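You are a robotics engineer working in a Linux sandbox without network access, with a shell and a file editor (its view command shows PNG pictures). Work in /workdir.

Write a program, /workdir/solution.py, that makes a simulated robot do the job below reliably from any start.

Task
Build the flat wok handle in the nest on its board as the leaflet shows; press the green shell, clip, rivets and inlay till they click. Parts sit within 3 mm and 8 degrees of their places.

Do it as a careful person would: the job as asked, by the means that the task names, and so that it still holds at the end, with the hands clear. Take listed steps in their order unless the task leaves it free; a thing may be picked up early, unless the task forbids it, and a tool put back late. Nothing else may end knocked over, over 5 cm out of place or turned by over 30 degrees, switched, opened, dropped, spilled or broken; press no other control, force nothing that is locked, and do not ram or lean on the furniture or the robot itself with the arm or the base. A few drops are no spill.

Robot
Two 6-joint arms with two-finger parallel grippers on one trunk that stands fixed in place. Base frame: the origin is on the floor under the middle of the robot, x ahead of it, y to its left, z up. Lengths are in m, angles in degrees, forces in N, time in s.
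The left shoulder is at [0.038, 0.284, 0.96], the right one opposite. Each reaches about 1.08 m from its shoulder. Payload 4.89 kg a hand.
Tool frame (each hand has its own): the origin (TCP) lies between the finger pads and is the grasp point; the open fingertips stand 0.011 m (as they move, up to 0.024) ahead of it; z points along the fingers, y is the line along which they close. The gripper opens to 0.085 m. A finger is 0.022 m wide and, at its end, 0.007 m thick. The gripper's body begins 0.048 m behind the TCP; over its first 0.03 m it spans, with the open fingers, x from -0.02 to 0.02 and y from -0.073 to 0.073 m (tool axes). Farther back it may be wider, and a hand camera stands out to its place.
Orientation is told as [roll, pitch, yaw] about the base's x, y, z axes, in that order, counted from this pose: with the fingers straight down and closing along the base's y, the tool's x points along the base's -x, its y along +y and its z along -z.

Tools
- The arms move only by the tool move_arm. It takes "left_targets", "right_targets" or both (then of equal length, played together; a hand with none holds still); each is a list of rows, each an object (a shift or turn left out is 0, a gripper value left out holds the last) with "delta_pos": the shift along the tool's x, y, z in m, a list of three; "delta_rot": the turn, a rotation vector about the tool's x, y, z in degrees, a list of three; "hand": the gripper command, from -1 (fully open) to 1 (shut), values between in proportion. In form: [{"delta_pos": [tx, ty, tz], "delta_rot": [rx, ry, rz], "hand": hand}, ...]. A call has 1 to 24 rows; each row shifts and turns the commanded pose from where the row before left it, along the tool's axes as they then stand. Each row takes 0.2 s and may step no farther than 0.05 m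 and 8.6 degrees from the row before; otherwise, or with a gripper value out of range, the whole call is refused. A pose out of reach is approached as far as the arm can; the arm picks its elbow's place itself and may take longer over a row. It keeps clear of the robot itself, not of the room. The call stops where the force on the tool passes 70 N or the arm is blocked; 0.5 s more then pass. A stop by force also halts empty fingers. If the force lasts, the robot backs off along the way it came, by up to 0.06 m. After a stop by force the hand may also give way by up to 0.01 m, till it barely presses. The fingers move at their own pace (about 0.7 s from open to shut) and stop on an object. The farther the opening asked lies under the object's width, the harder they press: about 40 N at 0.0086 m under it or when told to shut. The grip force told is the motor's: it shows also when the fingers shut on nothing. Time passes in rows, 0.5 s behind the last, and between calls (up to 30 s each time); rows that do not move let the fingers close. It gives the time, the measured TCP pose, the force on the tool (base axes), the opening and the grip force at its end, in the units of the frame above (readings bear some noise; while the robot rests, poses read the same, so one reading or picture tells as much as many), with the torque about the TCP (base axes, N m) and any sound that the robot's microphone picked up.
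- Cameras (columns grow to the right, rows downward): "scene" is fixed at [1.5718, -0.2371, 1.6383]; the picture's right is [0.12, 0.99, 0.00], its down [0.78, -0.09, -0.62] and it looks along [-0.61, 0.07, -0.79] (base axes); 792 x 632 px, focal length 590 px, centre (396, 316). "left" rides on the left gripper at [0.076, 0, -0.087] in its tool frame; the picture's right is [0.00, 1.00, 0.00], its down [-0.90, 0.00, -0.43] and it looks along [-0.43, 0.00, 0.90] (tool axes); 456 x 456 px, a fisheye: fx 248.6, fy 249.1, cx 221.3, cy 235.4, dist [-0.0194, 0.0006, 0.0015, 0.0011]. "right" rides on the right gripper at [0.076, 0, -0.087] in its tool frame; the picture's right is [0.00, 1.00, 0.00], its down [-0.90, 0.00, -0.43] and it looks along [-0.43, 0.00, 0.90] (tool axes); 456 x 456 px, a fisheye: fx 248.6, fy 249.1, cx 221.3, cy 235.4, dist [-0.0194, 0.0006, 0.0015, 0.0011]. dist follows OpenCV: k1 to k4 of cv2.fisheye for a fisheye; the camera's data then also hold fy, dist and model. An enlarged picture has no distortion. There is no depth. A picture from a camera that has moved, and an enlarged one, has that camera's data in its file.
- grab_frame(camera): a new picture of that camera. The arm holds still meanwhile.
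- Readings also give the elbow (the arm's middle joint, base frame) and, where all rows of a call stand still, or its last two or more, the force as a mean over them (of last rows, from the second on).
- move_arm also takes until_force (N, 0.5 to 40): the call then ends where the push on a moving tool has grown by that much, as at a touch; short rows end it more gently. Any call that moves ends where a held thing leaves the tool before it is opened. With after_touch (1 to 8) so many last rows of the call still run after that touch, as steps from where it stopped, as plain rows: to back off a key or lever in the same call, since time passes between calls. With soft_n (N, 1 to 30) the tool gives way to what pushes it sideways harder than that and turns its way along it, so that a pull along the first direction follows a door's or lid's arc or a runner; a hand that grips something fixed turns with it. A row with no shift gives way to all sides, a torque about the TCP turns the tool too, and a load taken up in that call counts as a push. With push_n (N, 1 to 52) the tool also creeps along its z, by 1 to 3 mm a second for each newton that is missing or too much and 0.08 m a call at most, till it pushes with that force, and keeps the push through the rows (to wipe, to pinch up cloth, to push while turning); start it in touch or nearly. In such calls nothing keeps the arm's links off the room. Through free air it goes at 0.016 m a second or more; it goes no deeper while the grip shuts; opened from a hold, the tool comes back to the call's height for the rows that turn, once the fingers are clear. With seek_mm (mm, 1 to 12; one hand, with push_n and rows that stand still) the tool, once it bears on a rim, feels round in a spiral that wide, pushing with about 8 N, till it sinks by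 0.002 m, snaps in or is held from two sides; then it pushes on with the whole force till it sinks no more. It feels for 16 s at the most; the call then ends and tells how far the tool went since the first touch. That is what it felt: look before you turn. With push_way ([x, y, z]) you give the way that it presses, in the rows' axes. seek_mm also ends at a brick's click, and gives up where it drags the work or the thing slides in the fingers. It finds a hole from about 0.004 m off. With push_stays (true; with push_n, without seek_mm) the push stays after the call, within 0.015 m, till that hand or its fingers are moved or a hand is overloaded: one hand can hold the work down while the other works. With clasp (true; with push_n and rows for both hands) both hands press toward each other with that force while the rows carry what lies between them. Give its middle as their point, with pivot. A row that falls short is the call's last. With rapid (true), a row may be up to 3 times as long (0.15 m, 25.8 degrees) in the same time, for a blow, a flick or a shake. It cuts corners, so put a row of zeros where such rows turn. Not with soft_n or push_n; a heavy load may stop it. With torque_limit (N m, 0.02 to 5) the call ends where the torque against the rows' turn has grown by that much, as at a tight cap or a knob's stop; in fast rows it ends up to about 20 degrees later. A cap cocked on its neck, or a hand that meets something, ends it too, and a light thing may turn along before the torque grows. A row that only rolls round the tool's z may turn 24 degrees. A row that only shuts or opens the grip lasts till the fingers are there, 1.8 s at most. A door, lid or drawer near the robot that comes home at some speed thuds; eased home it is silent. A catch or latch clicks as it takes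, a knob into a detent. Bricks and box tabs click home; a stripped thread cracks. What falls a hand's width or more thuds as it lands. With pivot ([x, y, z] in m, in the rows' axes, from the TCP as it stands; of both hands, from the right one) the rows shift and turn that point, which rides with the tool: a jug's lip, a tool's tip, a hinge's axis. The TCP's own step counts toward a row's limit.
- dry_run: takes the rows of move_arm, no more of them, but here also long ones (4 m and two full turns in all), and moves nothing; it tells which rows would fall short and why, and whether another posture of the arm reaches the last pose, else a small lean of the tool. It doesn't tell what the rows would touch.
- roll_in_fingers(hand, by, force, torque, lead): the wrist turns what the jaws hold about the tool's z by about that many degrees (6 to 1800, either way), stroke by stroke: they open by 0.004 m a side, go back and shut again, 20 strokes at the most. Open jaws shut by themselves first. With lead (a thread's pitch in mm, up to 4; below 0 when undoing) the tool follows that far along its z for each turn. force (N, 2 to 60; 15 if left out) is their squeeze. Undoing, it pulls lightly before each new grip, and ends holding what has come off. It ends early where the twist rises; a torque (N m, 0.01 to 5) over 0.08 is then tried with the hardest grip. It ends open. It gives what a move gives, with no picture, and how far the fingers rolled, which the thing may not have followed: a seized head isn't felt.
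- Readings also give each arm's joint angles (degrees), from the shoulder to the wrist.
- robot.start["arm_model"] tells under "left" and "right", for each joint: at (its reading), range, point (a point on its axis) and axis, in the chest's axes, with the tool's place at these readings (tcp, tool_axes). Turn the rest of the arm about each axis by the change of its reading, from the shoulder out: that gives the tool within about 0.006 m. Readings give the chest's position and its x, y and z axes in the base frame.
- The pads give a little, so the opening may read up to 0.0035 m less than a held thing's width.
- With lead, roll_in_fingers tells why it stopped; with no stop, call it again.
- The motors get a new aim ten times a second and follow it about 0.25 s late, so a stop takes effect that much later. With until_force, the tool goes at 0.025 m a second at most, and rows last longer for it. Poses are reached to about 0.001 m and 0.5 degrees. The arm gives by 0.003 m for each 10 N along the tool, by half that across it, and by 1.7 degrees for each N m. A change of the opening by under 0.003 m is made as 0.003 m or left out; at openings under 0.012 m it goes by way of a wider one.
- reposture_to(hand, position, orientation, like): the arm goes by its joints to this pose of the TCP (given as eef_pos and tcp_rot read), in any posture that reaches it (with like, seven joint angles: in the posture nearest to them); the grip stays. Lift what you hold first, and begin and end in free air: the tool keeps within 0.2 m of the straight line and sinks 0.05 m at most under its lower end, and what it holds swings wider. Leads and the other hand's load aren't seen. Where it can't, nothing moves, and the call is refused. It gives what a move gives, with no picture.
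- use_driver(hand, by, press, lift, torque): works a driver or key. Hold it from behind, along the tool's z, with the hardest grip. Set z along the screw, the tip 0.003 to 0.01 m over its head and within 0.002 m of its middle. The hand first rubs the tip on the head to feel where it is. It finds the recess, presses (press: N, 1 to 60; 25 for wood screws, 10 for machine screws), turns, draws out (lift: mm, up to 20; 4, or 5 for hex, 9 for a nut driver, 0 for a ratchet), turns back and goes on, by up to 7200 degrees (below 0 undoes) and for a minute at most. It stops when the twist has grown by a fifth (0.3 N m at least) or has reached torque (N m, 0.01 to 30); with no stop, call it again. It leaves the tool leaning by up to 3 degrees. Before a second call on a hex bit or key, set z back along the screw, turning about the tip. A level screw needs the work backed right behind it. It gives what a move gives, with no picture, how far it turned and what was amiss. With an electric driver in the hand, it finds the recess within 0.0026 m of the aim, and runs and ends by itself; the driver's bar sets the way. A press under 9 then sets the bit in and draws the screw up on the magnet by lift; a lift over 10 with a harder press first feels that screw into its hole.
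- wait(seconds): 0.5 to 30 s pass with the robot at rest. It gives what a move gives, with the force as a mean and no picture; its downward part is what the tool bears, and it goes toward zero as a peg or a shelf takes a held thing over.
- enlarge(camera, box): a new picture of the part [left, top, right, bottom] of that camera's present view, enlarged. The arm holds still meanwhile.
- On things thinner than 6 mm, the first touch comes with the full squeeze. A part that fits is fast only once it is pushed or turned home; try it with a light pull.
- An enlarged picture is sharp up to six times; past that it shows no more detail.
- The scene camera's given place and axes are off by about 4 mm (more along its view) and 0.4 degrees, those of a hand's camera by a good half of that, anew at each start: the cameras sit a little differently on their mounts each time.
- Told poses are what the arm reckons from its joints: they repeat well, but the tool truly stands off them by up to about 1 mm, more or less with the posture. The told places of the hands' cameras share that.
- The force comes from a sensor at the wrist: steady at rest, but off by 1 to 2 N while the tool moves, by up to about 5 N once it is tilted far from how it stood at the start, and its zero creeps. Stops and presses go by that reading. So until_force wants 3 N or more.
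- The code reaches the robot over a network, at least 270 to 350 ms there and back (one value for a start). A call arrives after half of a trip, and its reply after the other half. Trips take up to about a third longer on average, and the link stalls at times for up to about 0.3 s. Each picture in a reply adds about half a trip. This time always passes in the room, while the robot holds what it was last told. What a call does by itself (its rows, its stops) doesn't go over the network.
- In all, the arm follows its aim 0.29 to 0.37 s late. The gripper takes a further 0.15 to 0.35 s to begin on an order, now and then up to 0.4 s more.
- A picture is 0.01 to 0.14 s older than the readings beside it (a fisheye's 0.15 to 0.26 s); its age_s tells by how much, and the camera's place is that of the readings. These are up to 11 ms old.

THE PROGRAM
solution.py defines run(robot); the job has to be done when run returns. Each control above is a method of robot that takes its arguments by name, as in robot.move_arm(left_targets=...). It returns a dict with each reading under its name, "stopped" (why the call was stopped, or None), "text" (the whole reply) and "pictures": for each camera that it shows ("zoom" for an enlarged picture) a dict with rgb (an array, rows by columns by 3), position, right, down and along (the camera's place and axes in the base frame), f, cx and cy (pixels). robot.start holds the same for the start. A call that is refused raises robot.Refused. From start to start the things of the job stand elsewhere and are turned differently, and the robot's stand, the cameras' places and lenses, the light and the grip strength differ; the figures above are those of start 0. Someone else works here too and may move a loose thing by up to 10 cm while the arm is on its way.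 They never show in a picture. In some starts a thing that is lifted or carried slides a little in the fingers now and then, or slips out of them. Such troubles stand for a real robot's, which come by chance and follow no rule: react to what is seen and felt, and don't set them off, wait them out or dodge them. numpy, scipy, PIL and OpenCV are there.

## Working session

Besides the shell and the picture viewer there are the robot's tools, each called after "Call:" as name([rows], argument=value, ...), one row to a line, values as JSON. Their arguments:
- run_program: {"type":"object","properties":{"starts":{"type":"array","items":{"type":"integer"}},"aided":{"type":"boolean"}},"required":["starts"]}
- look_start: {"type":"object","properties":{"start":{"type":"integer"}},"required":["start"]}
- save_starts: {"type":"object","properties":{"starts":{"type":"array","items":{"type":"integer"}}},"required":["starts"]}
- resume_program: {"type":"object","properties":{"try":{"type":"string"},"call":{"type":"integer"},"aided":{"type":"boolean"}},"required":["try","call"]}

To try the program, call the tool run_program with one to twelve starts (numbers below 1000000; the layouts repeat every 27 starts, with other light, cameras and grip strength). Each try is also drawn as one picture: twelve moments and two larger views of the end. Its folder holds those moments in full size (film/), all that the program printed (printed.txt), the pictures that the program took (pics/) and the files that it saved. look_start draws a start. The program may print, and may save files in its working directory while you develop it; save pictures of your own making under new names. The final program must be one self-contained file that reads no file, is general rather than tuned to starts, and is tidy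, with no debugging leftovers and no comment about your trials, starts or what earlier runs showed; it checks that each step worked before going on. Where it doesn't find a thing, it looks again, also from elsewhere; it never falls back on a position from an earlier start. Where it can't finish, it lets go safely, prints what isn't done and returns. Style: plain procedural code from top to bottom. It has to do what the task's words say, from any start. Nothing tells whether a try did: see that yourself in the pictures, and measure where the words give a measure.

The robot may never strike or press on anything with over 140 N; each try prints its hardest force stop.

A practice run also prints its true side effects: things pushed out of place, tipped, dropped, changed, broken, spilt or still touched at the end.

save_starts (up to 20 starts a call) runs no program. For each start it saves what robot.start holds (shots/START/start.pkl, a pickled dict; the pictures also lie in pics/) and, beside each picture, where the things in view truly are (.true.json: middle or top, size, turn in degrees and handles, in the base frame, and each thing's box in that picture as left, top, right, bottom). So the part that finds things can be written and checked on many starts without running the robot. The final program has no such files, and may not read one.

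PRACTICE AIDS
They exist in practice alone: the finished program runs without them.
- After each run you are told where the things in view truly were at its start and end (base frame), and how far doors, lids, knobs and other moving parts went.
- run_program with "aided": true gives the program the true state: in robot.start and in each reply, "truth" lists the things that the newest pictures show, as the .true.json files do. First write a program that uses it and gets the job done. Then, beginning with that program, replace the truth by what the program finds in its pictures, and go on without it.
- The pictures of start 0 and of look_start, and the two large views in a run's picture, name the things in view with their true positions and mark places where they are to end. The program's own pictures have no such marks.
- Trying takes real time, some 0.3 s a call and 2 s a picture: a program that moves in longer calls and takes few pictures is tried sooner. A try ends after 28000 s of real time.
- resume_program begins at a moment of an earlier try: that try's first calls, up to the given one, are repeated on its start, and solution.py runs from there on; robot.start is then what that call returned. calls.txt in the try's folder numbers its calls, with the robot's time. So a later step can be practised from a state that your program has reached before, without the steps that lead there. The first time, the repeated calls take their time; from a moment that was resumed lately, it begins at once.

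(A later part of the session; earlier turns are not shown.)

```bash
cd /workdir && wc -l src/*.py w/*.py && cat w/mk.sh && cat src/a_geom.py src/b_models.py
```

```text
   179 src/a_geom.py
    79 src/b_models.py
   221 src/c_fit.py
   345 src/d_arm.py
   129 src/e_board.py
   187 src/f_find.py
   147 src/g_plan.py
   354 src/h_work.py
    49 w/ba.py
    25 w/ba2.py
    81 w/ba3.py
    55 w/collect.py
    52 w/dbg.py
    13 w/dl.py
    24 w/env.py
    24 w/g.py
    70 w/lib0.py
    18 w/mont.py
    26 w/ortho.py
    66 w/pm.py
     7 w/sheet.py
    25 w/show.py
    21 w/t1.py
    11 w/t10.py
    11 w/t2.py
    13 w/t3.py
    24 w/t4.py
     4 w/t5.py
    19 w/t6.py
    33 w/t7.py
    19 w/t8.py
    24 w/t9.py
    17 w/tr.py
     6 w/v1.py
    12 w/v2.py
    13 w/v3.py
    15 w/v4.py
    16 w/x1.py
  2434 total
#!/bin/bash
# usage: mk.sh [extra files]
cd /workdir; cat src/[a-z]_*.py "$@" > solution.py; python -c "import ast;ast.parse(open('solution.py').read())"; wc -l solution.py
from itertools import product

import cv2
import numpy as np
from scipy.spatial import ConvexHull
from scipy.spatial.transform import Rotation

X, Y, Z = np.eye(3)


# ---------------------------------------------------------------- poses (4 x 4, in mm)

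def unit(v):
    return v / (np.linalg.norm(v, axis=-1, keepdims=True) + 1e-12)


def dot(a, b):
    return (a * b).sum(-1)


def cross(a, b):
    return a[..., [1, 2, 0]] * b[..., [2, 0, 1]] - a[..., [2, 0, 1]] * b[..., [1, 2, 0]]


def turn(axis, degrees):
    T = np.eye(4)
    T[:3, :3] = cv2.Rodrigues(np.radians(degrees) * unit(np.array(axis, float)))[0]
    return T


def shift(x, y, z):
    T = np.eye(4)
    T[:3, 3] = x, y, z
    return T


def frame(x, y, z, origin):
    T = np.eye(4)
    T[:3] = np.transpose([x, y, z, origin])
    return T


def inv(T):
    return np.linalg.inv(T)


def apply(T, points):
    return np.asarray(points) @ T[:3, :3].T + T[:3, 3]


def from_twist(t):
    T = shift(*t[:3])
    T[:3, :3] = cv2.Rodrigues(np.array(t[3:], float))[0]
    return T


def to_twist(T):
    return np.r_[T[:3, 3], Rotation.from_matrix(T[:3, :3]).as_rotvec()]


def angle_between(a, b):
    return np.degrees(np.arccos(np.clip(unit(a) @ unit(b), -1, 1)))


# ---------------------------------------------------------------- shapes

def box(x0, x1, y0, y1, z0, z1):
    return np.array([[x, y, z] for x in (x0, x1) for y in (y0, y1) for z in (z0, z1)], float)


def prism(outline, z0, z1):
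    return np.array([[x, y, z] for x, y in outline for z in (z0, z1)], float)


def circle(x, y, z, radius, count=24):
    a = np.arange(count) * 2 * np.pi / count
    return np.c_[x + radius * np.cos(a), y + radius * np.sin(a), np.full(count, z)]


def lathe(x, y, profile):
    return np.vstack([circle(x, y, z, radius) for radius, z in profile])


def rounded(x0, x1, half, r0, r1, steps):
    """Outline of a rectangle whose corners at x0 and x1 have the radii r0 and r1."""
    a = np.linspace(0, np.pi / 2, steps + 1)
    side = np.vstack([np.c_[x0 + r0 - r0 * np.cos(a), half - r0 + r0 * np.sin(a)],
                      np.c_[x1 - r1 + r1 * np.sin(a), half - r1 + r1 * np.cos(a)]])
    return np.vstack([side, side[::-1] * [1, -1]])


def planes_of(vertices):
    return np.unique(np.round(ConvexHull(vertices).equations, 6), axis=0)


def distance_to(solids, points):
    """How far the points lie outside the nearest of the convex solids (below 0: inside)."""
    return np.min([(points @ planes[:, :3].T + planes[:, 3]).max(-1) for planes in solids], axis=0)


def make_model(colour, solids, lines=(), spacing=1.5, plain=()):
    """Edge samples of convex solids (vertices, edge radius) and of closed lines on faces (points, normal).

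    The plain solids take up room and hide edges, but show none of their own.
    """
    edges = []
    for vertices, radius in solids:
        hull = ConvexHull(vertices)
        for i, (simplex, around) in enumerate(zip(hull.simplices, hull.neighbors)):
            for k, j in enumerate(around):
                n1, n2 = hull.equations[i, :3], hull.equations[j, :3]
                if i < j and n1 @ n2 < 0.9999:
                    a, b = vertices[np.delete(simplex, k)]
                    edges.append((a, b, n1, n2, radius, n1 @ n2 < 0.8, True))
    for points, normal in lines:
        edges += [(a, b, normal, normal, 0, True, False) for a, b in zip(points, np.roll(points, 1, 0))]
    rows, corners = [], []
    for a, b, n1, n2, radius, crease, outline in edges:
        length = np.linalg.norm(b - a)
        count = int(np.ceil(length / spacing))
        core = radius * (n1 + n2) / (1 + n1 @ n2)
        for t in (np.arange(count) + 0.5) / count:
            corners.append(a + t * (b - a))
            rows.append(np.r_[corners[-1] - core, unit(b - a), n1, n2, radius, length / count, crease, outline])
    rows, corners = np.array(rows), np.array(corners)
    bodies = [vertices for vertices, _ in solids] + list(plain)
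    planes = [planes_of(vertices) for vertices in bodies]
    n1, n2 = rows[:, 6:9], rows[:, 9:12]
    covered = np.minimum(distance_to(planes, corners + 0.1 * n1 - 0.03 * n2),
                         distance_to(planes, corners + 0.1 * n2 - 0.03 * n1)) < 0
    flush = covered & (distance_to(planes, corners + 0.1 * (n1 + n2)) > 0)
    return {'colour': colour, 'edges': rows[~flush], 'solids': bodies, 'planes': planes,
            'own planes': planes[:len(solids)], 'vertices': np.vstack([vertices for vertices, _ in solids]), 'seen from': {}}


def hidden(points, eye, solids):
    """Which of the points are behind one of the convex solids, seen from the eye."""
    out, columns = np.zeros(len(points), bool), np.float32(np.c_[points, np.ones(len(points))].T)
    for planes in solids:
        start, end = np.float32(planes) @ columns + np.float32(0.08), np.float32(planes[:, :3] @ eye + planes[:, 3])
        front = end > 0
        near = (start[front] <= 0).all(0)
        if near.any():
            start = start[:, near]
            t = start / (start - end[:, None] + np.float32(1e-6))
            out[near] |= np.where(start[~front] > 0, t[~front], 0).max(0, initial=0) < t[front].min(0, initial=1)
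    return out


BORDER, INSIDE, ANY = 0, 1, 2


def visible_edges(model, eye, up):
    """The model's edge samples that show from the eye (model frame): points, directions, lengths and sorts.

    A BORDER has the part's colour on one side only, which its direction tells; INSIDE has it on both sides.
    Pale parts take on the colour of the wood wherever they do not face up.
    """
    e = model['edges']
    ray = unit(eye - e[:, :3])
    front1, front2 = dot(ray, e[:, 6:9]), dot(ray, e[:, 9:12])
    outline = (front1 * front2 < 0) & (e[:, 15] > 0)
    keep = outline | ((front1 > 0.03) & (front2 > 0.03) & (e[:, 14] > 0))
    e, ray, outline, first = e[keep], ray[keep], outline[keep], front1[keep] > 0
    n1, n2 = e[:, 6:9], e[:, 9:12]
    middle, across = unit(n1 + n2), unit(cross(ray, e[:, 3:6]))
    side = np.sign(dot(across, middle))
    points = e[:, :3] + e[:, 12:13] * np.where(outline[:, None], side[:, None] * across, middle)
    corner = e[:, :3] + e[:, 12:13] * (n1 + n2) / (1 + dot(n1, n2))[:, None]
    seen = ~hidden(corner, eye, model['planes'])
    border = outline & ~hidden(corner + 0.6 * side[:, None] * across - 200 * ray, eye, model['own planes'])
    sort = np.where(border, BORDER, INSIDE)
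    if model['colour'] == 'pale':
        up1, up2 = n1 @ up > 0.75, n2 @ up > 0.75
        sort = np.where(np.where(outline, border & np.where(first, up1, up2), up1 != up2), BORDER, ANY)
        side = np.where(outline, side, np.sign(dot(across, n2 - n1)) * np.where(up1, 1, -1))
    sort[e[:, 15] == 0] = ANY
    tangents = np.where(side[:, None] < 0, -e[:, 3:6], e[:, 3:6])
    return points[seen], tangents[seen], e[seen, 13], sort[seen]


# ---------------------------------------------------------------- the parts, the board and what stands round it

STRIPE_PITCH = 4.9


def lower_shell_model():
    outer, inner = rounded(-82.6, 82.6, 17.6, 0, 14.6, 4), rounded(-82.6, 79.85, 14.85, 0, 11.85, 4)
    solids = [(prism(outer, 0, 4.1), 0), (lathe(66.1, 0, [(11.15, 4.1), (11.15, 8.5)]), 0)]
    solids += [(box(-82.6, 68, s * 14.85, s * 17.6, 0, 8.55), 0.4) for s in (1, -1)]
    solids += [(prism([*outer[i:i + 2], *inner[i:i + 2]], 0, 8.55), 0.4) for i in range(5, 14)]
    solids += [(lathe(x, 0, [(3.9, 4.1), (3.9, 11.9), (2.6, 14.45)]), 0) for x in (-63.8, -37.8)]
    solids += [(box(x - 1.5, x + 1.5, -14.85, 14.85, 4.1, 8.5), 0.4) for x in (-17.1, 31.55)]
    nest = [box(-30, 50, s * 19, s * 27.5, 0, 5) for s in (1, -1)] + [box(83.6, 93, -12, 12, 0, 4.5)]
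    nest += [box(-91.6, -83.4, s * 4, s * 16, 0, 3.5) for s in (1, -1)]
    return make_model('neutral', solids, [(circle(66.1, 0, 8.5, 8.5), Z)], 2, nest)


def green_shell_model():
    solids = [(prism(rounded(-83, 83, 18, 1, 15, 4), 12, 14.4), 0.3), (prism(rounded(68, 83, 18, 0, 15, 4), 0, 12), 0.3)]
    solids += [(box(-83, 68, s * 15, s * 18, 0, 12), 0.3) for s in (1, -1)]
    solids += [(box(-23.8, 49.8, s * 12.3, s * 13.8, 14.4, 15.6), 0) for s in (1, -1)]
    solids += [(box(13 + s * 35.3, 13 + s * 36.8, -12.3, 12.3, 14.4, 15.6), 0) for s in (1, -1)]
    holes = [circle(-64.05, 0, 14.4, 3.65), circle(-38.05, 0, 14.4, 3.65), circle(66.1, 0, 14.4, 8.35)]
    return make_model('green', solids, [(line, Z) for line in holes], 2)


def tang_model():
    flange = np.array([[x, s * y, z] for x in (-36.5, -34.45) for s in (1, -1)
                       for y, z in ((11, 0), (23.45, 13.1), (23.45, 27))])
    lines = [(circle(x, 0, z, 4.68), n) for x in (-0.5, 25.5) for z, n in ((2.8, Z), (0, -Z))]
    lines += [(circle(z, y, x, 2.5, 12)[:, ::-1], n) for x, n in ((-36.5, -X), (-34.45, X))
              for y, z in ((17, 20.1), (-17, 20.1), (0, 8.1))]
    return make_model('pale', [(prism(rounded(-34.45, 36.5, 11, 0, 4.1, 2), 0, 2.8), 0), (flange, 0)], lines, 1.3)


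def white_block_model():
    holes = [(circle(x, 0, s * 5.85, 4.68), s * Z) for x in (13, -13) for s in (1, -1)]
    return make_model('pale', [(prism(rounded(-24, 24, 11.5, 3.05, 3.05, 2), -5.85, 5.85), 0.3)], holes, 1.2)


def balance_block_model():
    return make_model('pale', [(box(-22, 22, -13.5, 13.5, -7, 7), 1.8)], [], 1.2)


def liner_model():
    tube = lathe(0, 0, [(7.2, -9.6), (7.65, -9.1), (7.65, 8.55), (6.75, 9.6)])
    return make_model('brass', [(tube, 0)], [(circle(0, 0, s * 9.6, 5.4), s * Z) for s in (1, -1)], 1)


def clip_model():
    legs = [(box(-5, 5, s * 18.45, s * 20.4, -10.9, 9.1), 0.5) for s in (1, -1)]
    return make_model('pale', [(box(-5, 5, -20.4, 20.4, 9.1, 10.9), 0.5)] + legs, [], 1)


def rivet_model():
    head = lathe(0, 0, [(6, 0), (6, 5.85), (5.75, 6.4), (5.1, 6.65)])
    return make_model('black', [(head, 0), (lathe(0, 0, [(3.35, 0), (3.35, -6.4), (2.1, -8.05)]), 0)], [], 0.8)


def inlay_model():
    stripes = [(np.array([[x - 3.75, -8.55, 3], [x - 2, -8.55, 3], [x + 3.75, 8.55, 3], [x + 2, 8.55, 3]]), Z)
               for x in STRIPE_PITCH * np.arange(-6, 7)]
    return make_model('red', [(box(-35, 35, -12, 12, -3, 3), 0.8)], stripes, 2)


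MODELS = {'lower': lower_shell_model(), 'tang': tang_model(), 'white': white_block_model(),
          'balance': balance_block_model(), 'liner': liner_model(), 'green': green_shell_model(),
          'clip': clip_model(), 'rivet': rivet_model(), 'inlay': inlay_model()}

# The board's frame: origin in the middle of its top, x from the handle's neck to its eye, z up.
NEST = shift(125, -45, 0)
BOARD_HALF, BOARD_THICKNESS = np.array([250, 110]), 9
GROUND = [box(-250, 250, -110, 110, -9, 0), box(-520, 800, -146, 800, -60, -9), box(-214, -136, -78, -62, 0, 9),
          lathe(-90, -70, [(8.3, 0), (8.3, 10)]), lathe(-40, -70, [(8.3, 0), (8.3, 10)])]
CLUTTER = [np.array([[x, y, z] for x in (270, 800) for y, z in ((-108, -9), (-15, 270), (15, 270), (105, -9))]),
           lathe(-143, 327, [(90, -9), (163, 60), (163, 85)]), box(100, 300, 185, 500, -9, 70),
           box(300, 800, 125, 500, -9, 160), box(-700, -300, 230, 500, -9, 150), box(-700, 800, 460, 800, -9, 450)]
```

```bash
cd /workdir && cat src/c_fit.py src/d_arm.py
```

```text
# ---------------------------------------------------------------- fitting models to the edges in pictures

STATE = {}
MOUNT = {'left': np.eye(4), 'right': np.eye(4)}
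WOOD, USUAL_WOOD = {}, np.array([5.33, 5.24, 5.04])


def make_view(picture, camera):
    """A picture with its camera and its colour gradients, scaled so that 1 is a clear edge."""
    rgb = np.array(picture['rgb'], np.uint8)
    image = cv2.GaussianBlur(np.log(np.float32(rgb) + 30), (0, 0), 1.0)
    gx, gy = cv2.Scharr(image, -1, 1, 0) / 32, cv2.Scharr(image, -1, 0, 1) / 32
    level = max(0.012, 3.5 * float(np.median(np.sqrt((gx * gx + gy * gy).sum(2)))))
    told = frame(picture['right'], picture['down'], picture['along'], 1000 * np.array(picture['position']))
    told[:3, :3] = Rotation.from_matrix(told[:3, :3]).as_matrix()
    return {'rgb': rgb, 'gx': gx / level, 'gy': gy / level, 'camera': camera, 'told': told, 'f': picture['f'],
            'centre': np.array([picture['cx'], picture['cy']]) - 0.5, 'screens': [], 'likeness': {}, 'maps': {}}


def camera_pose(view):
    return view['told'] @ MOUNT[view['camera']]


def project(view, points):
    q = apply(inv(camera_pose(view)), points)
    return q[..., :2] / np.maximum(q[..., 2:], 1) * view['f'] + view['centre']


def sample(image, pixels):
    pixels = pixels.astype(np.float32)
    return cv2.remap(image, pixels[..., 0], pixels[..., 1], cv2.INTER_LINEAR, borderMode=cv2.BORDER_CONSTANT)


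def in_picture(view, pixels, margin=3):
    (height, width), x, y = view['rgb'].shape[:2], pixels[..., 0], pixels[..., 1]
    return (x > margin) & (y > margin) & (x < width - 1 - margin) & (y < height - 1 - margin)


def ramp(values, zero, one):
    return np.clip((values - zero) / (one - zero), 0, 1)


def likeness(view, colour):
    """How much each pixel looks like that colour (0 to 1), judged against the board's wood."""
    if colour not in view['likeness']:
        logs = np.log(cv2.GaussianBlur(np.float32(view['rgb']), (0, 0), 0.8) + 12) - WOOD.get(view['camera'], USUAL_WOOD)
        light, red, yellow = logs.mean(2), logs[..., 0] - logs[..., 1], logs[..., 1] - logs[..., 2]
        warm, untinted = red + yellow, ramp(red, -0.28, -0.2) * ramp(red, 0.3, 0.15)
        pale = ramp(warm, -0.05, -0.18) * untinted * ramp(light, -1, -0.6)
        black = ramp(light + 2.5 * warm, -0.7, -1.1) * untinted * ramp(light, -0.2, -0.45)
        view['likeness'][colour] = {
            'pale': pale, 'black': black, 'neutral': np.maximum(pale, black),
            'green': np.maximum(ramp(red, -0.14, -0.3) * ramp(yellow, -0.2, -0.1), 0.7 * pale * ramp(light, -0.4, -0.1)),
            'red': ramp(red - yellow, 0.2, 0.6), 'brass': ramp(yellow, 0.15, 0.35)}[colour].astype(np.float32)
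    return view['likeness'][colour]


def colour_fit(sort, inner, outer):
    """How well the likeness on the two sides of an edge suits its sort."""
    suits = np.where(sort == BORDER, inner * (1 - 0.65 * outer), np.where(sort == INSIDE, np.minimum(inner, outer), 1))
    return 0.1 + 0.9 * suits


def draw_edges(model, T, view, crop=True):
    """The model's visible edge samples at pose T: places in the model and the camera, pixels, normals and so on."""
    eye = camera_pose(view)
    M = inv(eye) @ T
    origin = inv(M)[:3, 3]
    key = tuple(np.round(np.r_[40 * unit(origin), 8 * np.log(np.linalg.norm(origin)), 4 * T[2, :3]]))
    if len(model['seen from']) > 1500:
        model['seen from'].clear()
    if key not in model['seen from']:
        model['seen from'][key] = visible_edges(model, origin, T[2, :3])
    points, tangents, lengths, sorts = model['seen from'][key]
    q, t = apply(M, points), tangents @ M[:3, :3].T
    depth = np.maximum(q[:, 2:], 1)
    pixels = q[:, :2] / depth * view['f'] + view['centre']
    along = t[:, :2] - q[:, :2] / depth * t[:, 2:]
    keep = q[:, 2] > 20
    if crop:
        keep &= in_picture(view, pixels) & ~hidden(apply(T, points), eye[:3, 3], view['screens'])
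    edges = {'points': points, 'seen': q, 'pixels': pixels, 'normals': unit(along)[:, ::-1] * [1, -1],
             'lengths': lengths * np.linalg.norm(along, axis=1), 'sorts': sorts}
    return {key: values[keep] for key, values in edges.items()}


def match_edges(view, colour, edges, reach, beside):
    """Offset along each normal to the likeliest edge within reach (pixels), and how clear that edge is (0 to 1)."""
    normals, steps = np.float32(edges['normals']), np.arange(-np.ceil(reach) - 1, np.ceil(reach) + 2, dtype=np.float32)
    line = np.float32(edges['pixels'])[:, None] + steps[:, None] * normals[:, None]
    nx, ny = normals[:, :1, None], normals[:, 1:, None]
    side = normals[:, None, ::-1] * np.float32([1, -1])
    gx, gy = (sample(view[g], line - side) + sample(view[g], line + side) for g in ('gx', 'gy'))
    across, along = (np.sqrt(np.einsum('ijk,ijk->ij', g, g)) / 2 for g in (gx * nx + gy * ny, gy * nx - gx * ny))
    left, here, right = across[:, :-2], across[:, 1:-1], across[:, 2:]
    strength = np.where((here > left) & (here >= right), np.maximum(here - 1.5 * along[:, 1:-1], 0), 0)
    suits = colour_fit(edges['sorts'][:, None], *(sample(likeness(view, colour), line[:, 1:-1] + k * normals[:, None])
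                                                  for k in (-beside, beside)))
    best = np.argmax(np.minimum(strength, 12) ** 0.6 * suits * np.exp(-(steps[1:-1] / reach) ** 2), axis=1)
    pick = np.arange(len(best)), best
    fine = 0.5 * (left - right)[pick] / np.minimum((left - 2 * here + right)[pick], -1e-6)
    return steps[1:-1][best] + np.clip(fine, -0.5, 0.5), np.clip(strength[pick] - 0.4, 0, 1) * suits[pick]


def edge_equations(model, T, view, reach):
    """Misfits (mm), weights, the misfits' derivatives by the model's twist and by the camera's, and full weights."""
    edges = draw_edges(model, T, view)
    points, q, normals = edges['points'], edges['seen'], edges['normals']
    if len(points) < 4:
        return np.zeros(0), np.zeros(0), np.zeros((0, 6)), np.zeros((0, 6)), np.zeros(0)
    scale = view['f'] / q[:, 2]
    reach = max(reach * scale.mean(), 1.8)
    offset, clear = match_edges(view, model['colour'], edges, reach, float(max(2, 0.7 * scale.mean())))
    normal = np.c_[normals, -dot(normals, q[:, :2]) / q[:, 2]]
    own = normal @ (inv(camera_pose(view)) @ T)[:3, :3]
    full = edges['lengths'] * np.where(edges['sorts'] == BORDER, 1, 0.5)
    weight = full * clear / (1 + (offset / (0.5 * reach)) ** 2)
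    return offset / scale, weight, np.hstack([own, cross(points, own)]), -np.hstack([normal, cross(q, normal)]), full


def stiffness_of(T, spread, axes=np.eye(4)):
    """The stiffness that holds pose T within spread (3 x mm, 3 x degrees) along the given axes."""
    R = np.kron(np.eye(2), axes[:3, :3].T @ T[:3, :3])
    return R.T @ np.diag(1 / np.r_[spread[:3], np.radians(spread[3:])] ** 2) @ R


def fit(model, T, views, stiffness, reaches, anchor, slack):
    """The pose near T that lays the model's edges on those of the views, held to the anchor by the stiffness.

    Each camera may stand about slack mm off its reckoned place; the views are given back with their places mended.
    """
    offsets, mended = np.zeros((len(views), 2)), views
    for reach in reaches:
        A = np.eye(6 + offsets.size) / slack ** 2
        A[:6, :6] = stiffness
        b = A @ np.r_[to_twist(inv(T) @ anchor), -offsets.ravel()]
        for i, view in enumerate(mended):
            misfit, weight, by_pose, by_camera, full = edge_equations(model, T, view, reach)
            weight *= 80 / max(full.sum(), 80) / reach
            J, at = np.c_[by_pose, by_camera[:, :2]], np.r_[:6, 6 + 2 * i, 7 + 2 * i]
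            A[np.ix_(at, at)] += J.T * weight @ J
            b[at] += J.T * weight @ misfit
        step = np.linalg.solve(A + np.diag(np.r_[0.1, 0.1, 0.1, 3, 3, 3, np.zeros(offsets.size)]), b)
        T, offsets = T @ from_twist(step[:6]), offsets + step[6:].reshape(-1, 2)
        mended = [dict(view, told=view['told'] @ shift(*offset, 0)) for view, offset in zip(views, offsets)]
    return T, mended


def support(model, T, views, reach=0.7):
    """The share of the model's visible edges that the views show."""
    found = total = 0.0
    for view in views:
        _, weight, _, _, full = edge_equations(model, T, view, reach)
        found, total = found + weight.sum(), total + full.sum()
    return found / (total + 3)


def edge_maps(view, colour, cell):
    """Coarse maps of where the view has edges of each sort and of each of 16 directions, in cells of so many pixels."""
    if (colour, cell) not in view['maps']:
        power = view['gx'] ** 2 + view['gy'] ** 2
        gx, gy = (np.take_along_axis(view[g], power.argmax(2)[..., None], 2)[..., 0] for g in ('gx', 'gy'))
        y, x = np.nonzero(cv2.Canny(np.int16(200 * gx), np.int16(200 * gy), 50, 110, L2gradient=True))
        clear = np.clip(np.sqrt(power[y, x].sum(1)) - 0.4, 0, 1)
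        normals, angle = unit(np.c_[gx[y, x], gy[y, x]]), np.arctan2(gy[y, x], gx[y, x]) * 8 / np.pi
        sides = [likeness(view, colour)[tuple(np.clip(np.round(np.c_[x, y] + k * normals).astype(int), 0,
                                                      np.array(gx.shape[::-1]) - 1).T[::-1])] for k in (-2, 2)]
        maps = np.zeros((3, 16, gx.shape[0] // cell + 1, gx.shape[1] // cell + 1), np.uint8)
        for sort, flip, k in np.ndindex(3, 2, 3):
            way = np.round(angle).astype(int) + k - 1
            value = clear * np.clip(1.7 - np.abs(way - angle), 0, 1) * colour_fit(sort, sides[flip], sides[1 - flip])
            np.maximum.at(maps[sort], ((way + 8 * flip) % 16, y // cell, x // cell), np.uint8(255 * value))
        flat = maps.reshape(-1, maps.shape[-1])
        near, far = (cv2.dilate(flat, np.ones((n, n), np.uint8)) for n in (3, 5))
        view['maps'][colour, cell] = cv2.addWeighted(cv2.addWeighted(flat, 0.35, near, 0.45, 0), 1, far, 0.2, 0).reshape(maps.shape)
    return view['maps'][colour, cell]


def sweep(model, T, view, offsets, grain, count=60):
    """How much of the model's edges the view shows to about grain mm, and of how much, for T shifted by each offset."""
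    edges = draw_edges(model, T, view, crop=np.abs(offsets).max() < 15)
    if len(edges['lengths']) < 4:
        return np.zeros((2, len(offsets)))
    weights = np.cumsum(edges['lengths'] * np.where(edges['sorts'] == BORDER, 1, 0.5))
    picks = np.searchsorted(weights, (np.arange(count) + 0.5) / count * weights[-1])
    cell = min((2, 3, 5, 8), key=lambda size: abs(size - grain * view['f'] / edges['seen'][picks, 2].mean()))
    maps = edge_maps(view, model['colour'], cell)
    height, width = maps.shape[2:]
    lens = np.c_[np.diag([view['f'], view['f'], cell])[:, :2], np.r_[view['centre'] + 0.5, cell]] / cell
    x, y, z = np.float32(lens @ edges['seen'][picks].T)[..., None] + np.float32(lens @ (offsets @ camera_pose(view)[:3, :3]).T)[:, None]
    x, y = np.int32(x / z), np.int32(y / z)
    inside = (x > 0) & (y > 0) & (x < width - 1) & (y < height - 1)
    way = np.round(np.arctan2(*edges['normals'][picks].T[::-1]) * 8 / np.pi).astype(int) % 16
    found = maps.take((np.int32((16 * edges['sorts'][picks] + way) * height)[:, None] + y) * width + x, mode='clip') * inside
    return np.array([found.sum(0, np.int32) / 255, 0.15 * count + 0.85 * inside.sum(0, np.int32)]) * weights[-1] / count


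def best_of(fits):
    return max(fits, key=lambda result: result[1], default=(None, 0))


def settle(model, T, views, spread, axes=np.eye(4), tries=8):
    """The best of several fits within spread (3 x mm, 3 x degrees, along the axes) of pose T, and its support."""
    random, spread = np.random.default_rng(0), np.array(spread, float)
    stiffness, grain = stiffness_of(T, spread, axes), np.clip(spread[:3].max() / 4, 0.8, 2)
    starts = []
    for i in range(tries):
        turned = from_twist(np.r_[0, 0, 0, axes[:3, :3] @ np.radians(spread[3:] * random.uniform(-1, 1, 3) * (i > 0))]) @ T
        turned[:3, 3] = T[:3, 3]
        offsets = spread[:3] * random.uniform(-1, 1, (300, 3)) @ axes[:3, :3].T
        found, total = sum(sweep(model, turned, view, offsets, grain) for view in views)
        scores = found / (total + 3)
        starts.append((scores.max(), shift(*offsets[np.argmax(scores)]) @ turned))
    starts = [T] + [pose for _, pose in sorted(starts, key=lambda start: -start[0])[:2]]
    slack = 0.5 if len(views) > 1 else 0.01
    fits = [fit(model, pose, views, stiffness, (2, 1.5, 1), T, slack) for pose in starts]
    pose = max(fits, key=lambda result: support(model, *result, 1))[0]
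    pose, mended = fit(model, pose, views, stiffness, (1.2, 1, 0.6, 0.6, 0.5), T, slack)
    return pose, support(model, pose, mended)


# ---------------------------------------------------------------- the arms: reach and clearance

SIDE = {'left': -1, 'right': 1}
UPPER_ARM, FOREARM, WRIST_OFFSET, WRIST_LINK, HAND_LENGTH = 425, 392, 133, 100, 242
DOWN = np.diag([-1.0, 1, -1, 1])
FULLY_OPEN = 85.2


def solve_arm(hand, T):
    """The arm's posture at the tool poses T: its angles, a cost (infinite out of reach) and the middles of its links."""
    s, x, z = SIDE[hand], T[..., :3, 0], T[..., :3, 2]
    shoulder = STATE['shoulder'][hand]
    wrist = T[..., :3, 3] - HAND_LENGTH * z - shoulder
    radius = np.maximum(np.hypot(wrist[..., 0], wrist[..., 1]), 2 * WRIST_OFFSET)
    heading = np.arctan2(wrist[..., 1], wrist[..., 0]) - s * np.arcsin(WRIST_OFFSET / radius)
    ahead = np.stack([np.cos(heading), np.sin(heading), 0 * heading], -1)
    across = np.cross(Z, ahead)
    link = unit(np.cross(z, across))
    end = wrist - WRIST_LINK * link
    out, up = dot(end, ahead), end[..., 2]
    stretch = np.hypot(out, up)
    elbow = np.arccos(np.clip((stretch ** 2 - UPPER_ARM ** 2 - FOREARM ** 2) / (2 * UPPER_ARM * FOREARM), -1, 1))
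    lift = np.arctan2(out, up) - np.arctan2(FOREARM * np.sin(elbow), UPPER_ARM + FOREARM * np.cos(elbow))
    pitch = np.arctan2(-link[..., 2], dot(link, ahead))
    bend = np.arcsin(np.clip(dot(z, across), -1, 1))
    roll = np.arctan2(dot(np.cross(x, link), z), -dot(link, x))
    angles = np.degrees(np.stack([heading, pitch, bend, roll], -1))
    size, fold = np.abs(angles), np.degrees(lift + elbow - pitch)
    fine = (stretch < 808) & (stretch > 300) & (size[..., 2] < 66) & (size[..., 3] < 170) & (fold > 20) & (fold < 262)
    cost = (np.maximum(stretch - 765, 0) / 35) ** 2 + (np.maximum(size[..., 2] - 40, 0) / 25) ** 2
    cost = cost + (np.maximum(size[..., 3] - 140, 0) / 35) ** 2
    corner = end - s * WRIST_OFFSET * across
    knee = UPPER_ARM * (np.sin(lift)[..., None] * ahead + np.cos(lift)[..., None] * Z)
    links = [wrist, (wrist + end) / 2, end, (end + corner) / 2] + [corner + k * (knee - corner) for k in (0, .15, .3, .5)]
    return {'angles': angles, 'cost': np.where(fine, cost, np.inf), 'links': np.stack(links, -2) + shoulder}


def tool_axes(heading, pitch, bend, roll):
    return turn(Z, heading) @ turn(Y, pitch) @ turn(X, bend) @ DOWN @ turn(Z, roll)


def tip_ahead(opening):
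    """How far the fingertips stand ahead of the TCP."""
    return np.sqrt(57.15 ** 2 - (opening / 2 - 4.9) ** 2) - 31.8


def finger_solids(opening):
    h, tip = opening / 2, tip_ahead(opening)
    return [v * [1, s, 1] for s in (1, -1)
            for v in (box(-11, 11, h, h + 6.5, tip - 37.5, tip), box(-7.5, 7.5, h + 6.5, h + 13, tip - 45, tip - 6.5))]


def pad_model(opening):
    h, tip = opening / 2 + 0.2, tip_ahead(opening)
    pad = np.array([[x, y, z] for z, x in rounded(tip - 37.4, tip, 10.95, 0, 4.7, 3) for y in (h, h + 6.7)])
    seam = np.array([[10.95, h + 1.55, tip - 37.2], [10.95, h + 1.55, tip - 3]])
    links = [box(-7.5, 7.5, h + 6.7, h + 13, tip - 45, tip - 6.5), box(-8, 8, h + 3, h + 16, tip - 70, tip - 38)]
    sides = np.array([[1, 1, 1], [1, -1, 1]])
    return make_model('neutral', [(pad * s, 0) for s in sides], [(seam * s, X) for s in sides], 1.5,
                      [link * s for link in links for s in sides])


def palm_solids(opening):
    h, tip = opening / 2, tip_ahead(opening)
    outline = [(15, h, tip - 38), (15, h + 12, tip - 35), (15, h + 33, tip - 42), (19.5, 64 + h / 4, -60),
               (19.5, 64 + h / 4, -92), (19.5, 0, -92)]
    linkage = np.array([[s * x, y, z] for x, y, z in outline for s in (1, -1)])
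    return [linkage, linkage * [1, -1, 1], box(-15, 15, -25, 25, -100, -48)]


def surface_points(vertices, spacing):
    """Points spread over the surface of a convex solid."""
    points = []
    for a, b, c in vertices[ConvexHull(vertices).simplices]:
        n = int(np.ceil(max(np.linalg.norm([b - a, c - a, c - b], axis=1)) / spacing))
        i, j = np.triu_indices(n + 1)
        points.append(a + np.outer(i, b - a) / n + np.outer(n - j, c - a) / n)
    points = np.vstack([vertices] + points)
    first = np.unique(np.round(points / (0.8 * spacing)), axis=0, return_index=True)[1]
    return np.vstack([vertices, points[first]])


WRIST_POINTS = np.vstack([surface_points(v, 14) for v in (
    lathe(0, 0, [(39, -100), (41, -290)]), box(-58, -30, -16, 16, -120, -82), box(39, 99, -17, 17, -125, -83))])
BALL = 58 * unit(np.array([[x, y, z] for x in (-1, 0, 1) for y in (-1, 0, 1) for z in (-1, 0, 1) if x or y or z]))
HAND_POINTS = {}


def hand_points(opening):
    """Points on the fingers, and on the rest of the hand, in the tool's frame."""
    key = round(opening)
    if key not in HAND_POINTS:
        HAND_POINTS[key] = (np.vstack([surface_points(v, 2.5) for v in finger_solids(key)]),
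                            np.vstack([surface_points(v, 8) for v in palm_solids(key)] + [WRIST_POINTS]))
    return HAND_POINTS[key]


MAP_CORNER, MAP_SIZE = np.array([-700, -400]), np.array([1400, 1000])


def raise_map(heights, vertices):
    planes = planes_of(vertices)
    x0, y0 = np.clip(np.floor(vertices[:, :2].min(0) - MAP_CORNER), 0, MAP_SIZE).astype(int)
    x1, y1 = np.clip(np.ceil(vertices[:, :2].max(0) - MAP_CORNER) + 1, 0, MAP_SIZE).astype(int)
    x, y = np.arange(x0, x1)[:, None] + MAP_CORNER[0], np.arange(y0, y1) + MAP_CORNER[1]
    top, bottom = np.full((x1 - x0, y1 - y0), 1e4), np.full((x1 - x0, y1 - y0), -1e4)
    for a, b, c, d in planes:
        level = -(a * x + b * y + d) / (c if abs(c) > 1e-6 else 1e-6)
        top, bottom = (np.minimum(top, level), bottom) if c > -1e-6 else (top, np.maximum(bottom, level))
    np.maximum(heights[x0:x1, y0:y1], np.where(top >= bottom, top, -1e4), out=heights[x0:x1, y0:y1], casting='unsafe')


def height_map(solids, under=None):
    heights = np.full(MAP_SIZE, -500, np.float32) if under is None else under.copy()
    for vertices in solids:
        raise_map(heights, vertices)
    return heights


GROUND_MAP = height_map(GROUND)
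FIXED_MAP = height_map(CLUTTER, GROUND_MAP)


def solids_at(kind, T):
    return [apply(T, v) for v in MODELS[kind]['solids']]


def survey_map(poses):
    """Heights over the board with the parts at these poses: as they are, and widened by 1, 3 and 8 mm."""
    to_board = inv(STATE['board'])
    exact = height_map([v for name, T in poses.items() for v in solids_at(kind_of(name), to_board @ T)], FIXED_MAP)
    near, roomy, wide = (cv2.dilate(exact, cv2.getStructuringElement(cv2.MORPH_ELLIPSE, (n, n))) for n in (3, 7, 17))
    return {'exact': exact, 'near': near, 'roomy': roomy, 'wide': wide}


def kind_of(name):
    return name.split()[0]


def heights_above(heights, points):
    """How high points of the base frame lie over a height map."""
    local = apply(inv(STATE['board']), points)
    cell = np.clip(np.round(local[..., :2] - MAP_CORNER).astype(int), 0, MAP_SIZE - 1)
    return local[..., 2] - heights[cell[..., 0], cell[..., 1]]


def body_clearance(hand, T, opening, maps):
    arm = (solve_arm(hand, T)['links'][:, None] + BALL).reshape(-1, 3)
    return min(heights_above(maps['wide'], apply(T, hand_points(opening)[1])).min(),
               heights_above(maps['wide'], arm).min() - 10)


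def clearance(hand, T, maps):
    """The least height of the hand, its load and the arm over all that is known, with room to the sides."""
    if STATE['board'] is None:
        return T[2, 3] - HIGH_ABOVE_BENCH
    opening = STATE['opening'][hand]
    points = hand_points(opening)[0]
    if STATE['load'] is not None and STATE['load']['hand'] == hand:
        points = np.vstack([points, apply(STATE['load']['pose'], MODELS[STATE['load']['kind']]['edges'][:, :3])])
    return min(heights_above(maps['wide'], apply(T, points)).min(), body_clearance(hand, T, opening, maps))


# ---------------------------------------------------------------- moving

BENCH_HEIGHT, HIGH_ABOVE_BENCH = 759, 960


class Trouble(Exception):
    """A step did not work as planned."""


def begin(robot):
    start = robot.start
    chest = frame(*start['chest axes'], 1000 * np.array(start['chest position']))
    STATE.update(robot=robot, reading=start, board=None, load=None, poses={}, done=[], clicked=set(), busy=None)
    STATE['shoulder'] = {hand: apply(chest, 1000 * np.array(start['arm_model'][hand]['point'][0])) for hand in SIDE}
    STATE['aim'] = {hand: tool_pose(hand) for hand in SIDE}
    STATE['opening'] = {hand: FULLY_OPEN for hand in SIDE}
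    MOUNT.update({camera: np.eye(4) for camera in MOUNT})
    WOOD.clear()


def tool_pose(hand):
    T = shift(*1000 * np.array(STATE['reading'][hand + '_eef_pos']))
    T[:3, :3] = Rotation.from_euler('xyz', STATE['reading'][hand + '_tcp_rot'], degrees=True).as_matrix()
    return T @ DOWN


def jaw_gap(hand):
    return 1000 * STATE['reading'][hand + '_width']


def wrist_force(hand):
    return np.array(STATE['reading'][hand + '_wrist_force'])


def send(hand, rows, **options):
    reply = STATE['robot'].move_arm(**{hand + '_targets': rows}, **options)
    STATE['reading'] = reply
    return reply


def follow(hand, poses, step=40, **options):
    """Moves the tool through the poses in rows of at most step mm; says whether it went all the way."""
    rows, here = [], STATE['aim'][hand]
    for goal in poses:
        move = to_twist(inv(here) @ goal)
        count = int(max(1, np.ceil(np.linalg.norm(move[:3]) / step), np.ceil(np.degrees(np.linalg.norm(move[3:])) / 8.4)))
        part = from_twist(move / count)
        for _ in range(count):
            rows.append({'delta_pos': (part[:3, 3] / 1000).tolist(), 'delta_rot': np.degrees(move[3:] / count).tolist()})
            part[:3, 3] = part[:3, :3].T @ part[:3, 3]
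        here = goal
    for first in range(0, len(rows), 24):
        if send(hand, rows[first:first + 24], **options)['stopped']:
            STATE['aim'][hand] = tool_pose(hand)
            return False
    STATE['aim'][hand] = here
    return True


def set_opening(hand, opening):
    if abs(opening - STATE['opening'][hand]) > 0.5:
        send(hand, [{'hand': float(np.clip(1 - 2 * opening / FULLY_OPEN, -1, 1))}])
        STATE['opening'][hand] = opening


def upper_hull(values):
    """The lowest arch over a row of values."""
    n = len(values)
    corners = [0]
    while corners[-1] < n - 1:
        i = corners[-1]
        corners.append(i + 1 + int(np.argmax((values[i + 1:] - values[i]) / np.arange(1, n - i))))
    return np.interp(np.arange(n), corners, values[corners])


def plan_path(hand, start, goal, maps, pull, step):
    """Poses from start to goal that arch over what is in the way, drawn toward the shoulder by pull; or None."""
    a, b = solve_arm(hand, start)['angles'], solve_arm(hand, goal)['angles']
    swing = Rotation.from_matrix(np.array([tool_axes(*(a + t * (b - a)))[:3, :3] for t in np.linspace(0, 1, 9)]))
    degrees = np.degrees((swing[:-1].inv() * swing[1:]).magnitude().sum())
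    count = int(max(2, np.ceil((np.linalg.norm(goal[:3, 3] - start[:3, 3]) + 2 * pull) / step), np.ceil(degrees / 7.8)))
    path = []
    for t in np.linspace(0, 1, 3 * count + 1):
        T = tool_axes(*(a + t * (b - a)))
        T[:3, 3] = start[:3, 3] + t * (goal[:3, 3] - start[:3, 3])
        T[:3, 3] += pull * np.sin(np.pi * t) * unit((STATE['shoulder'][hand] - T[:3, 3]) * [1, 1, 0])
        path.append(T)
    path = np.array(path)
    path[:, 2, 3] = upper_hull(path[:, 2, 3] + [max(0, 12 - clearance(hand, T, maps)) for T in path])
    path = path[::3]
    if not np.isfinite(solve_arm(hand, path[1:-1])['cost']).all():
        return None
    return ([path[0]] if path[0, 2, 3] > start[2, 3] + 1 else []) + list(path[1:-1]) + \
        ([path[-1]] if path[-1, 2, 3] > goal[2, 3] + 1 else []) + [goal]


def travel(hand, goal):
    """Takes the hand to a pose in free air, with the other hand out of the way."""
    if STATE['busy'] not in (None, hand):
        park(STATE['busy'])
    STATE['busy'] = hand
    maps = None if STATE['board'] is None else survey_map(STATE['poses'])
    step = 45 if STATE['load'] is None else 30
    for pull in (0, 30, 70, 130, 200):
        path = plan_path(hand, STATE['aim'][hand], goal, maps, pull, step)
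        if path is not None:
            break
    else:
        raise Trouble('no free way for the %s hand' % hand)
    if not follow(hand, path, 49):
        raise Trouble('the %s hand was stopped on its way' % hand)


def park(hand):
    STATE['busy'] = hand
    travel(hand, shift(420, -480 * SIDE[hand], 1090) @ DOWN)
    STATE['busy'] = None


# ---------------------------------------------------------------- taking pictures

CAMERA = frame(Y, [-0.9023, 0, -0.4311], [-0.4311, 0, 0.9023], [76, 0, -87])
VIEW_AXES = np.array([turn(Z, azimuth) @ turn(Y, lean) @ turn(Z, yaw - azimuth) @ DOWN for yaw in range(0, 360, 15)
                      for lean in (0, 15, 30, 45) for azimuth in range(0, 360, 30 if lean else 360)])


def take_view(hand, points, margin=0):
    """An enlarged picture from the hand's camera that holds these points and margin mm round them."""
    lens = STATE['robot'].start['pictures'][hand]
    points = (np.reshape(points, (-1, 1, 3)) + margin / 58 * BALL).reshape(-1, 3)
    q = apply(inv(tool_pose(hand) @ CAMERA @ MOUNT[hand]), points)
    angle = np.arctan2(np.hypot(q[:, 0], q[:, 1]), q[:, 2])
    angle *= 1 + sum(k * angle ** (2 * i + 2) for i, k in enumerate(lens['dist']))
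    pixels = unit(q[:, :2]) * angle[:, None] * [lens['f'], lens['fy']] + [lens['cx'], lens['cy']]
    size = np.array(lens['rgb'].shape[1::-1])
    low, high = np.clip(pixels.min(0), 40, size - 40), np.clip(pixels.max(0), 40, size - 40)
    half = np.maximum((high - low) / 2, 36)
    corners = np.r_[(low + high) / 2 - half, (low + high) / 2 + half]
    view = make_view(STATE['robot'].enlarge(camera=hand, box=corners.tolist())['pictures']['zoom'], hand)
    tool = STATE['aim'][hand] = view['told'] @ inv(CAMERA)
    gap = jaw_gap(hand)
    view['screens'] = [planes_of(apply(tool, v)) - [0, 0, 0, 0.8] for v in finger_solids(gap) + palm_solids(gap)]
    return view


def viewpoint(hand, target, toward, distance, facing=None, rays=(-5, 8, 20)):
    """The handiest tool pose whose camera sees the target from about that way and distance, and its cost."""
    aims = unit(np.array([[-np.tan(np.radians(b)), side, 1] for b in rays for side in (-0.3, 0, 0.3)]))
    T = np.repeat(VIEW_AXES, len(aims), axis=0)
    aims = np.tile(aims, (len(VIEW_AXES), 1))
    T[:, :3, 3] = target - np.einsum('nij,nj->ni', T[:, :3, :3], CAMERA[:3, 3] + distance * aims)
    arm = solve_arm(hand, T)
    ray = np.einsum('nij,nj->ni', T[:, :3, :3], aims)
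    cost = arm['cost'] + (angle_between(-ray, toward) / 8) ** 2 + (angle_between(T[:, :3, 2], -Z) / 45) ** 2
    cost += 2 * aims[:, 1] ** 2
    if facing is None:
        cost += np.abs(arm['angles'] - solve_arm(hand, STATE['aim'][hand])['angles']).max(1) / 50
        cost += (arm['angles'][:, 3] / 150) ** 2
    else:
        cost += (angle_between(T[:, :3, 1] * [1, 1, 0], np.cross(Z, facing)) / 20) ** 2
    maps = survey_map(STATE['poses'])
    for i in np.argsort(cost)[:400]:
        if np.isfinite(cost[i]) and clearance(hand, T[i], maps) > 15:
            return T[i], cost[i]
    return None, np.inf


def look_from(hand, target, toward, distance, **options):
    """Brings the camera to where it sees the target from about that way (board's axes), farther off if need be."""
    toward = STATE['board'][:3, :3] @ toward
    best, least = None, np.inf
    for farther in (1, 1.4, 2):
        T, cost = viewpoint(hand, target, toward, distance * farther, **options)
        if cost + 4 * (farther - 1) < least:
            best, least = T, cost + 4 * (farther - 1)
        if least < 5:
            break
    if best is None:
        raise Trouble('the %s camera finds no place to look from' % hand)
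    travel(hand, best)
```

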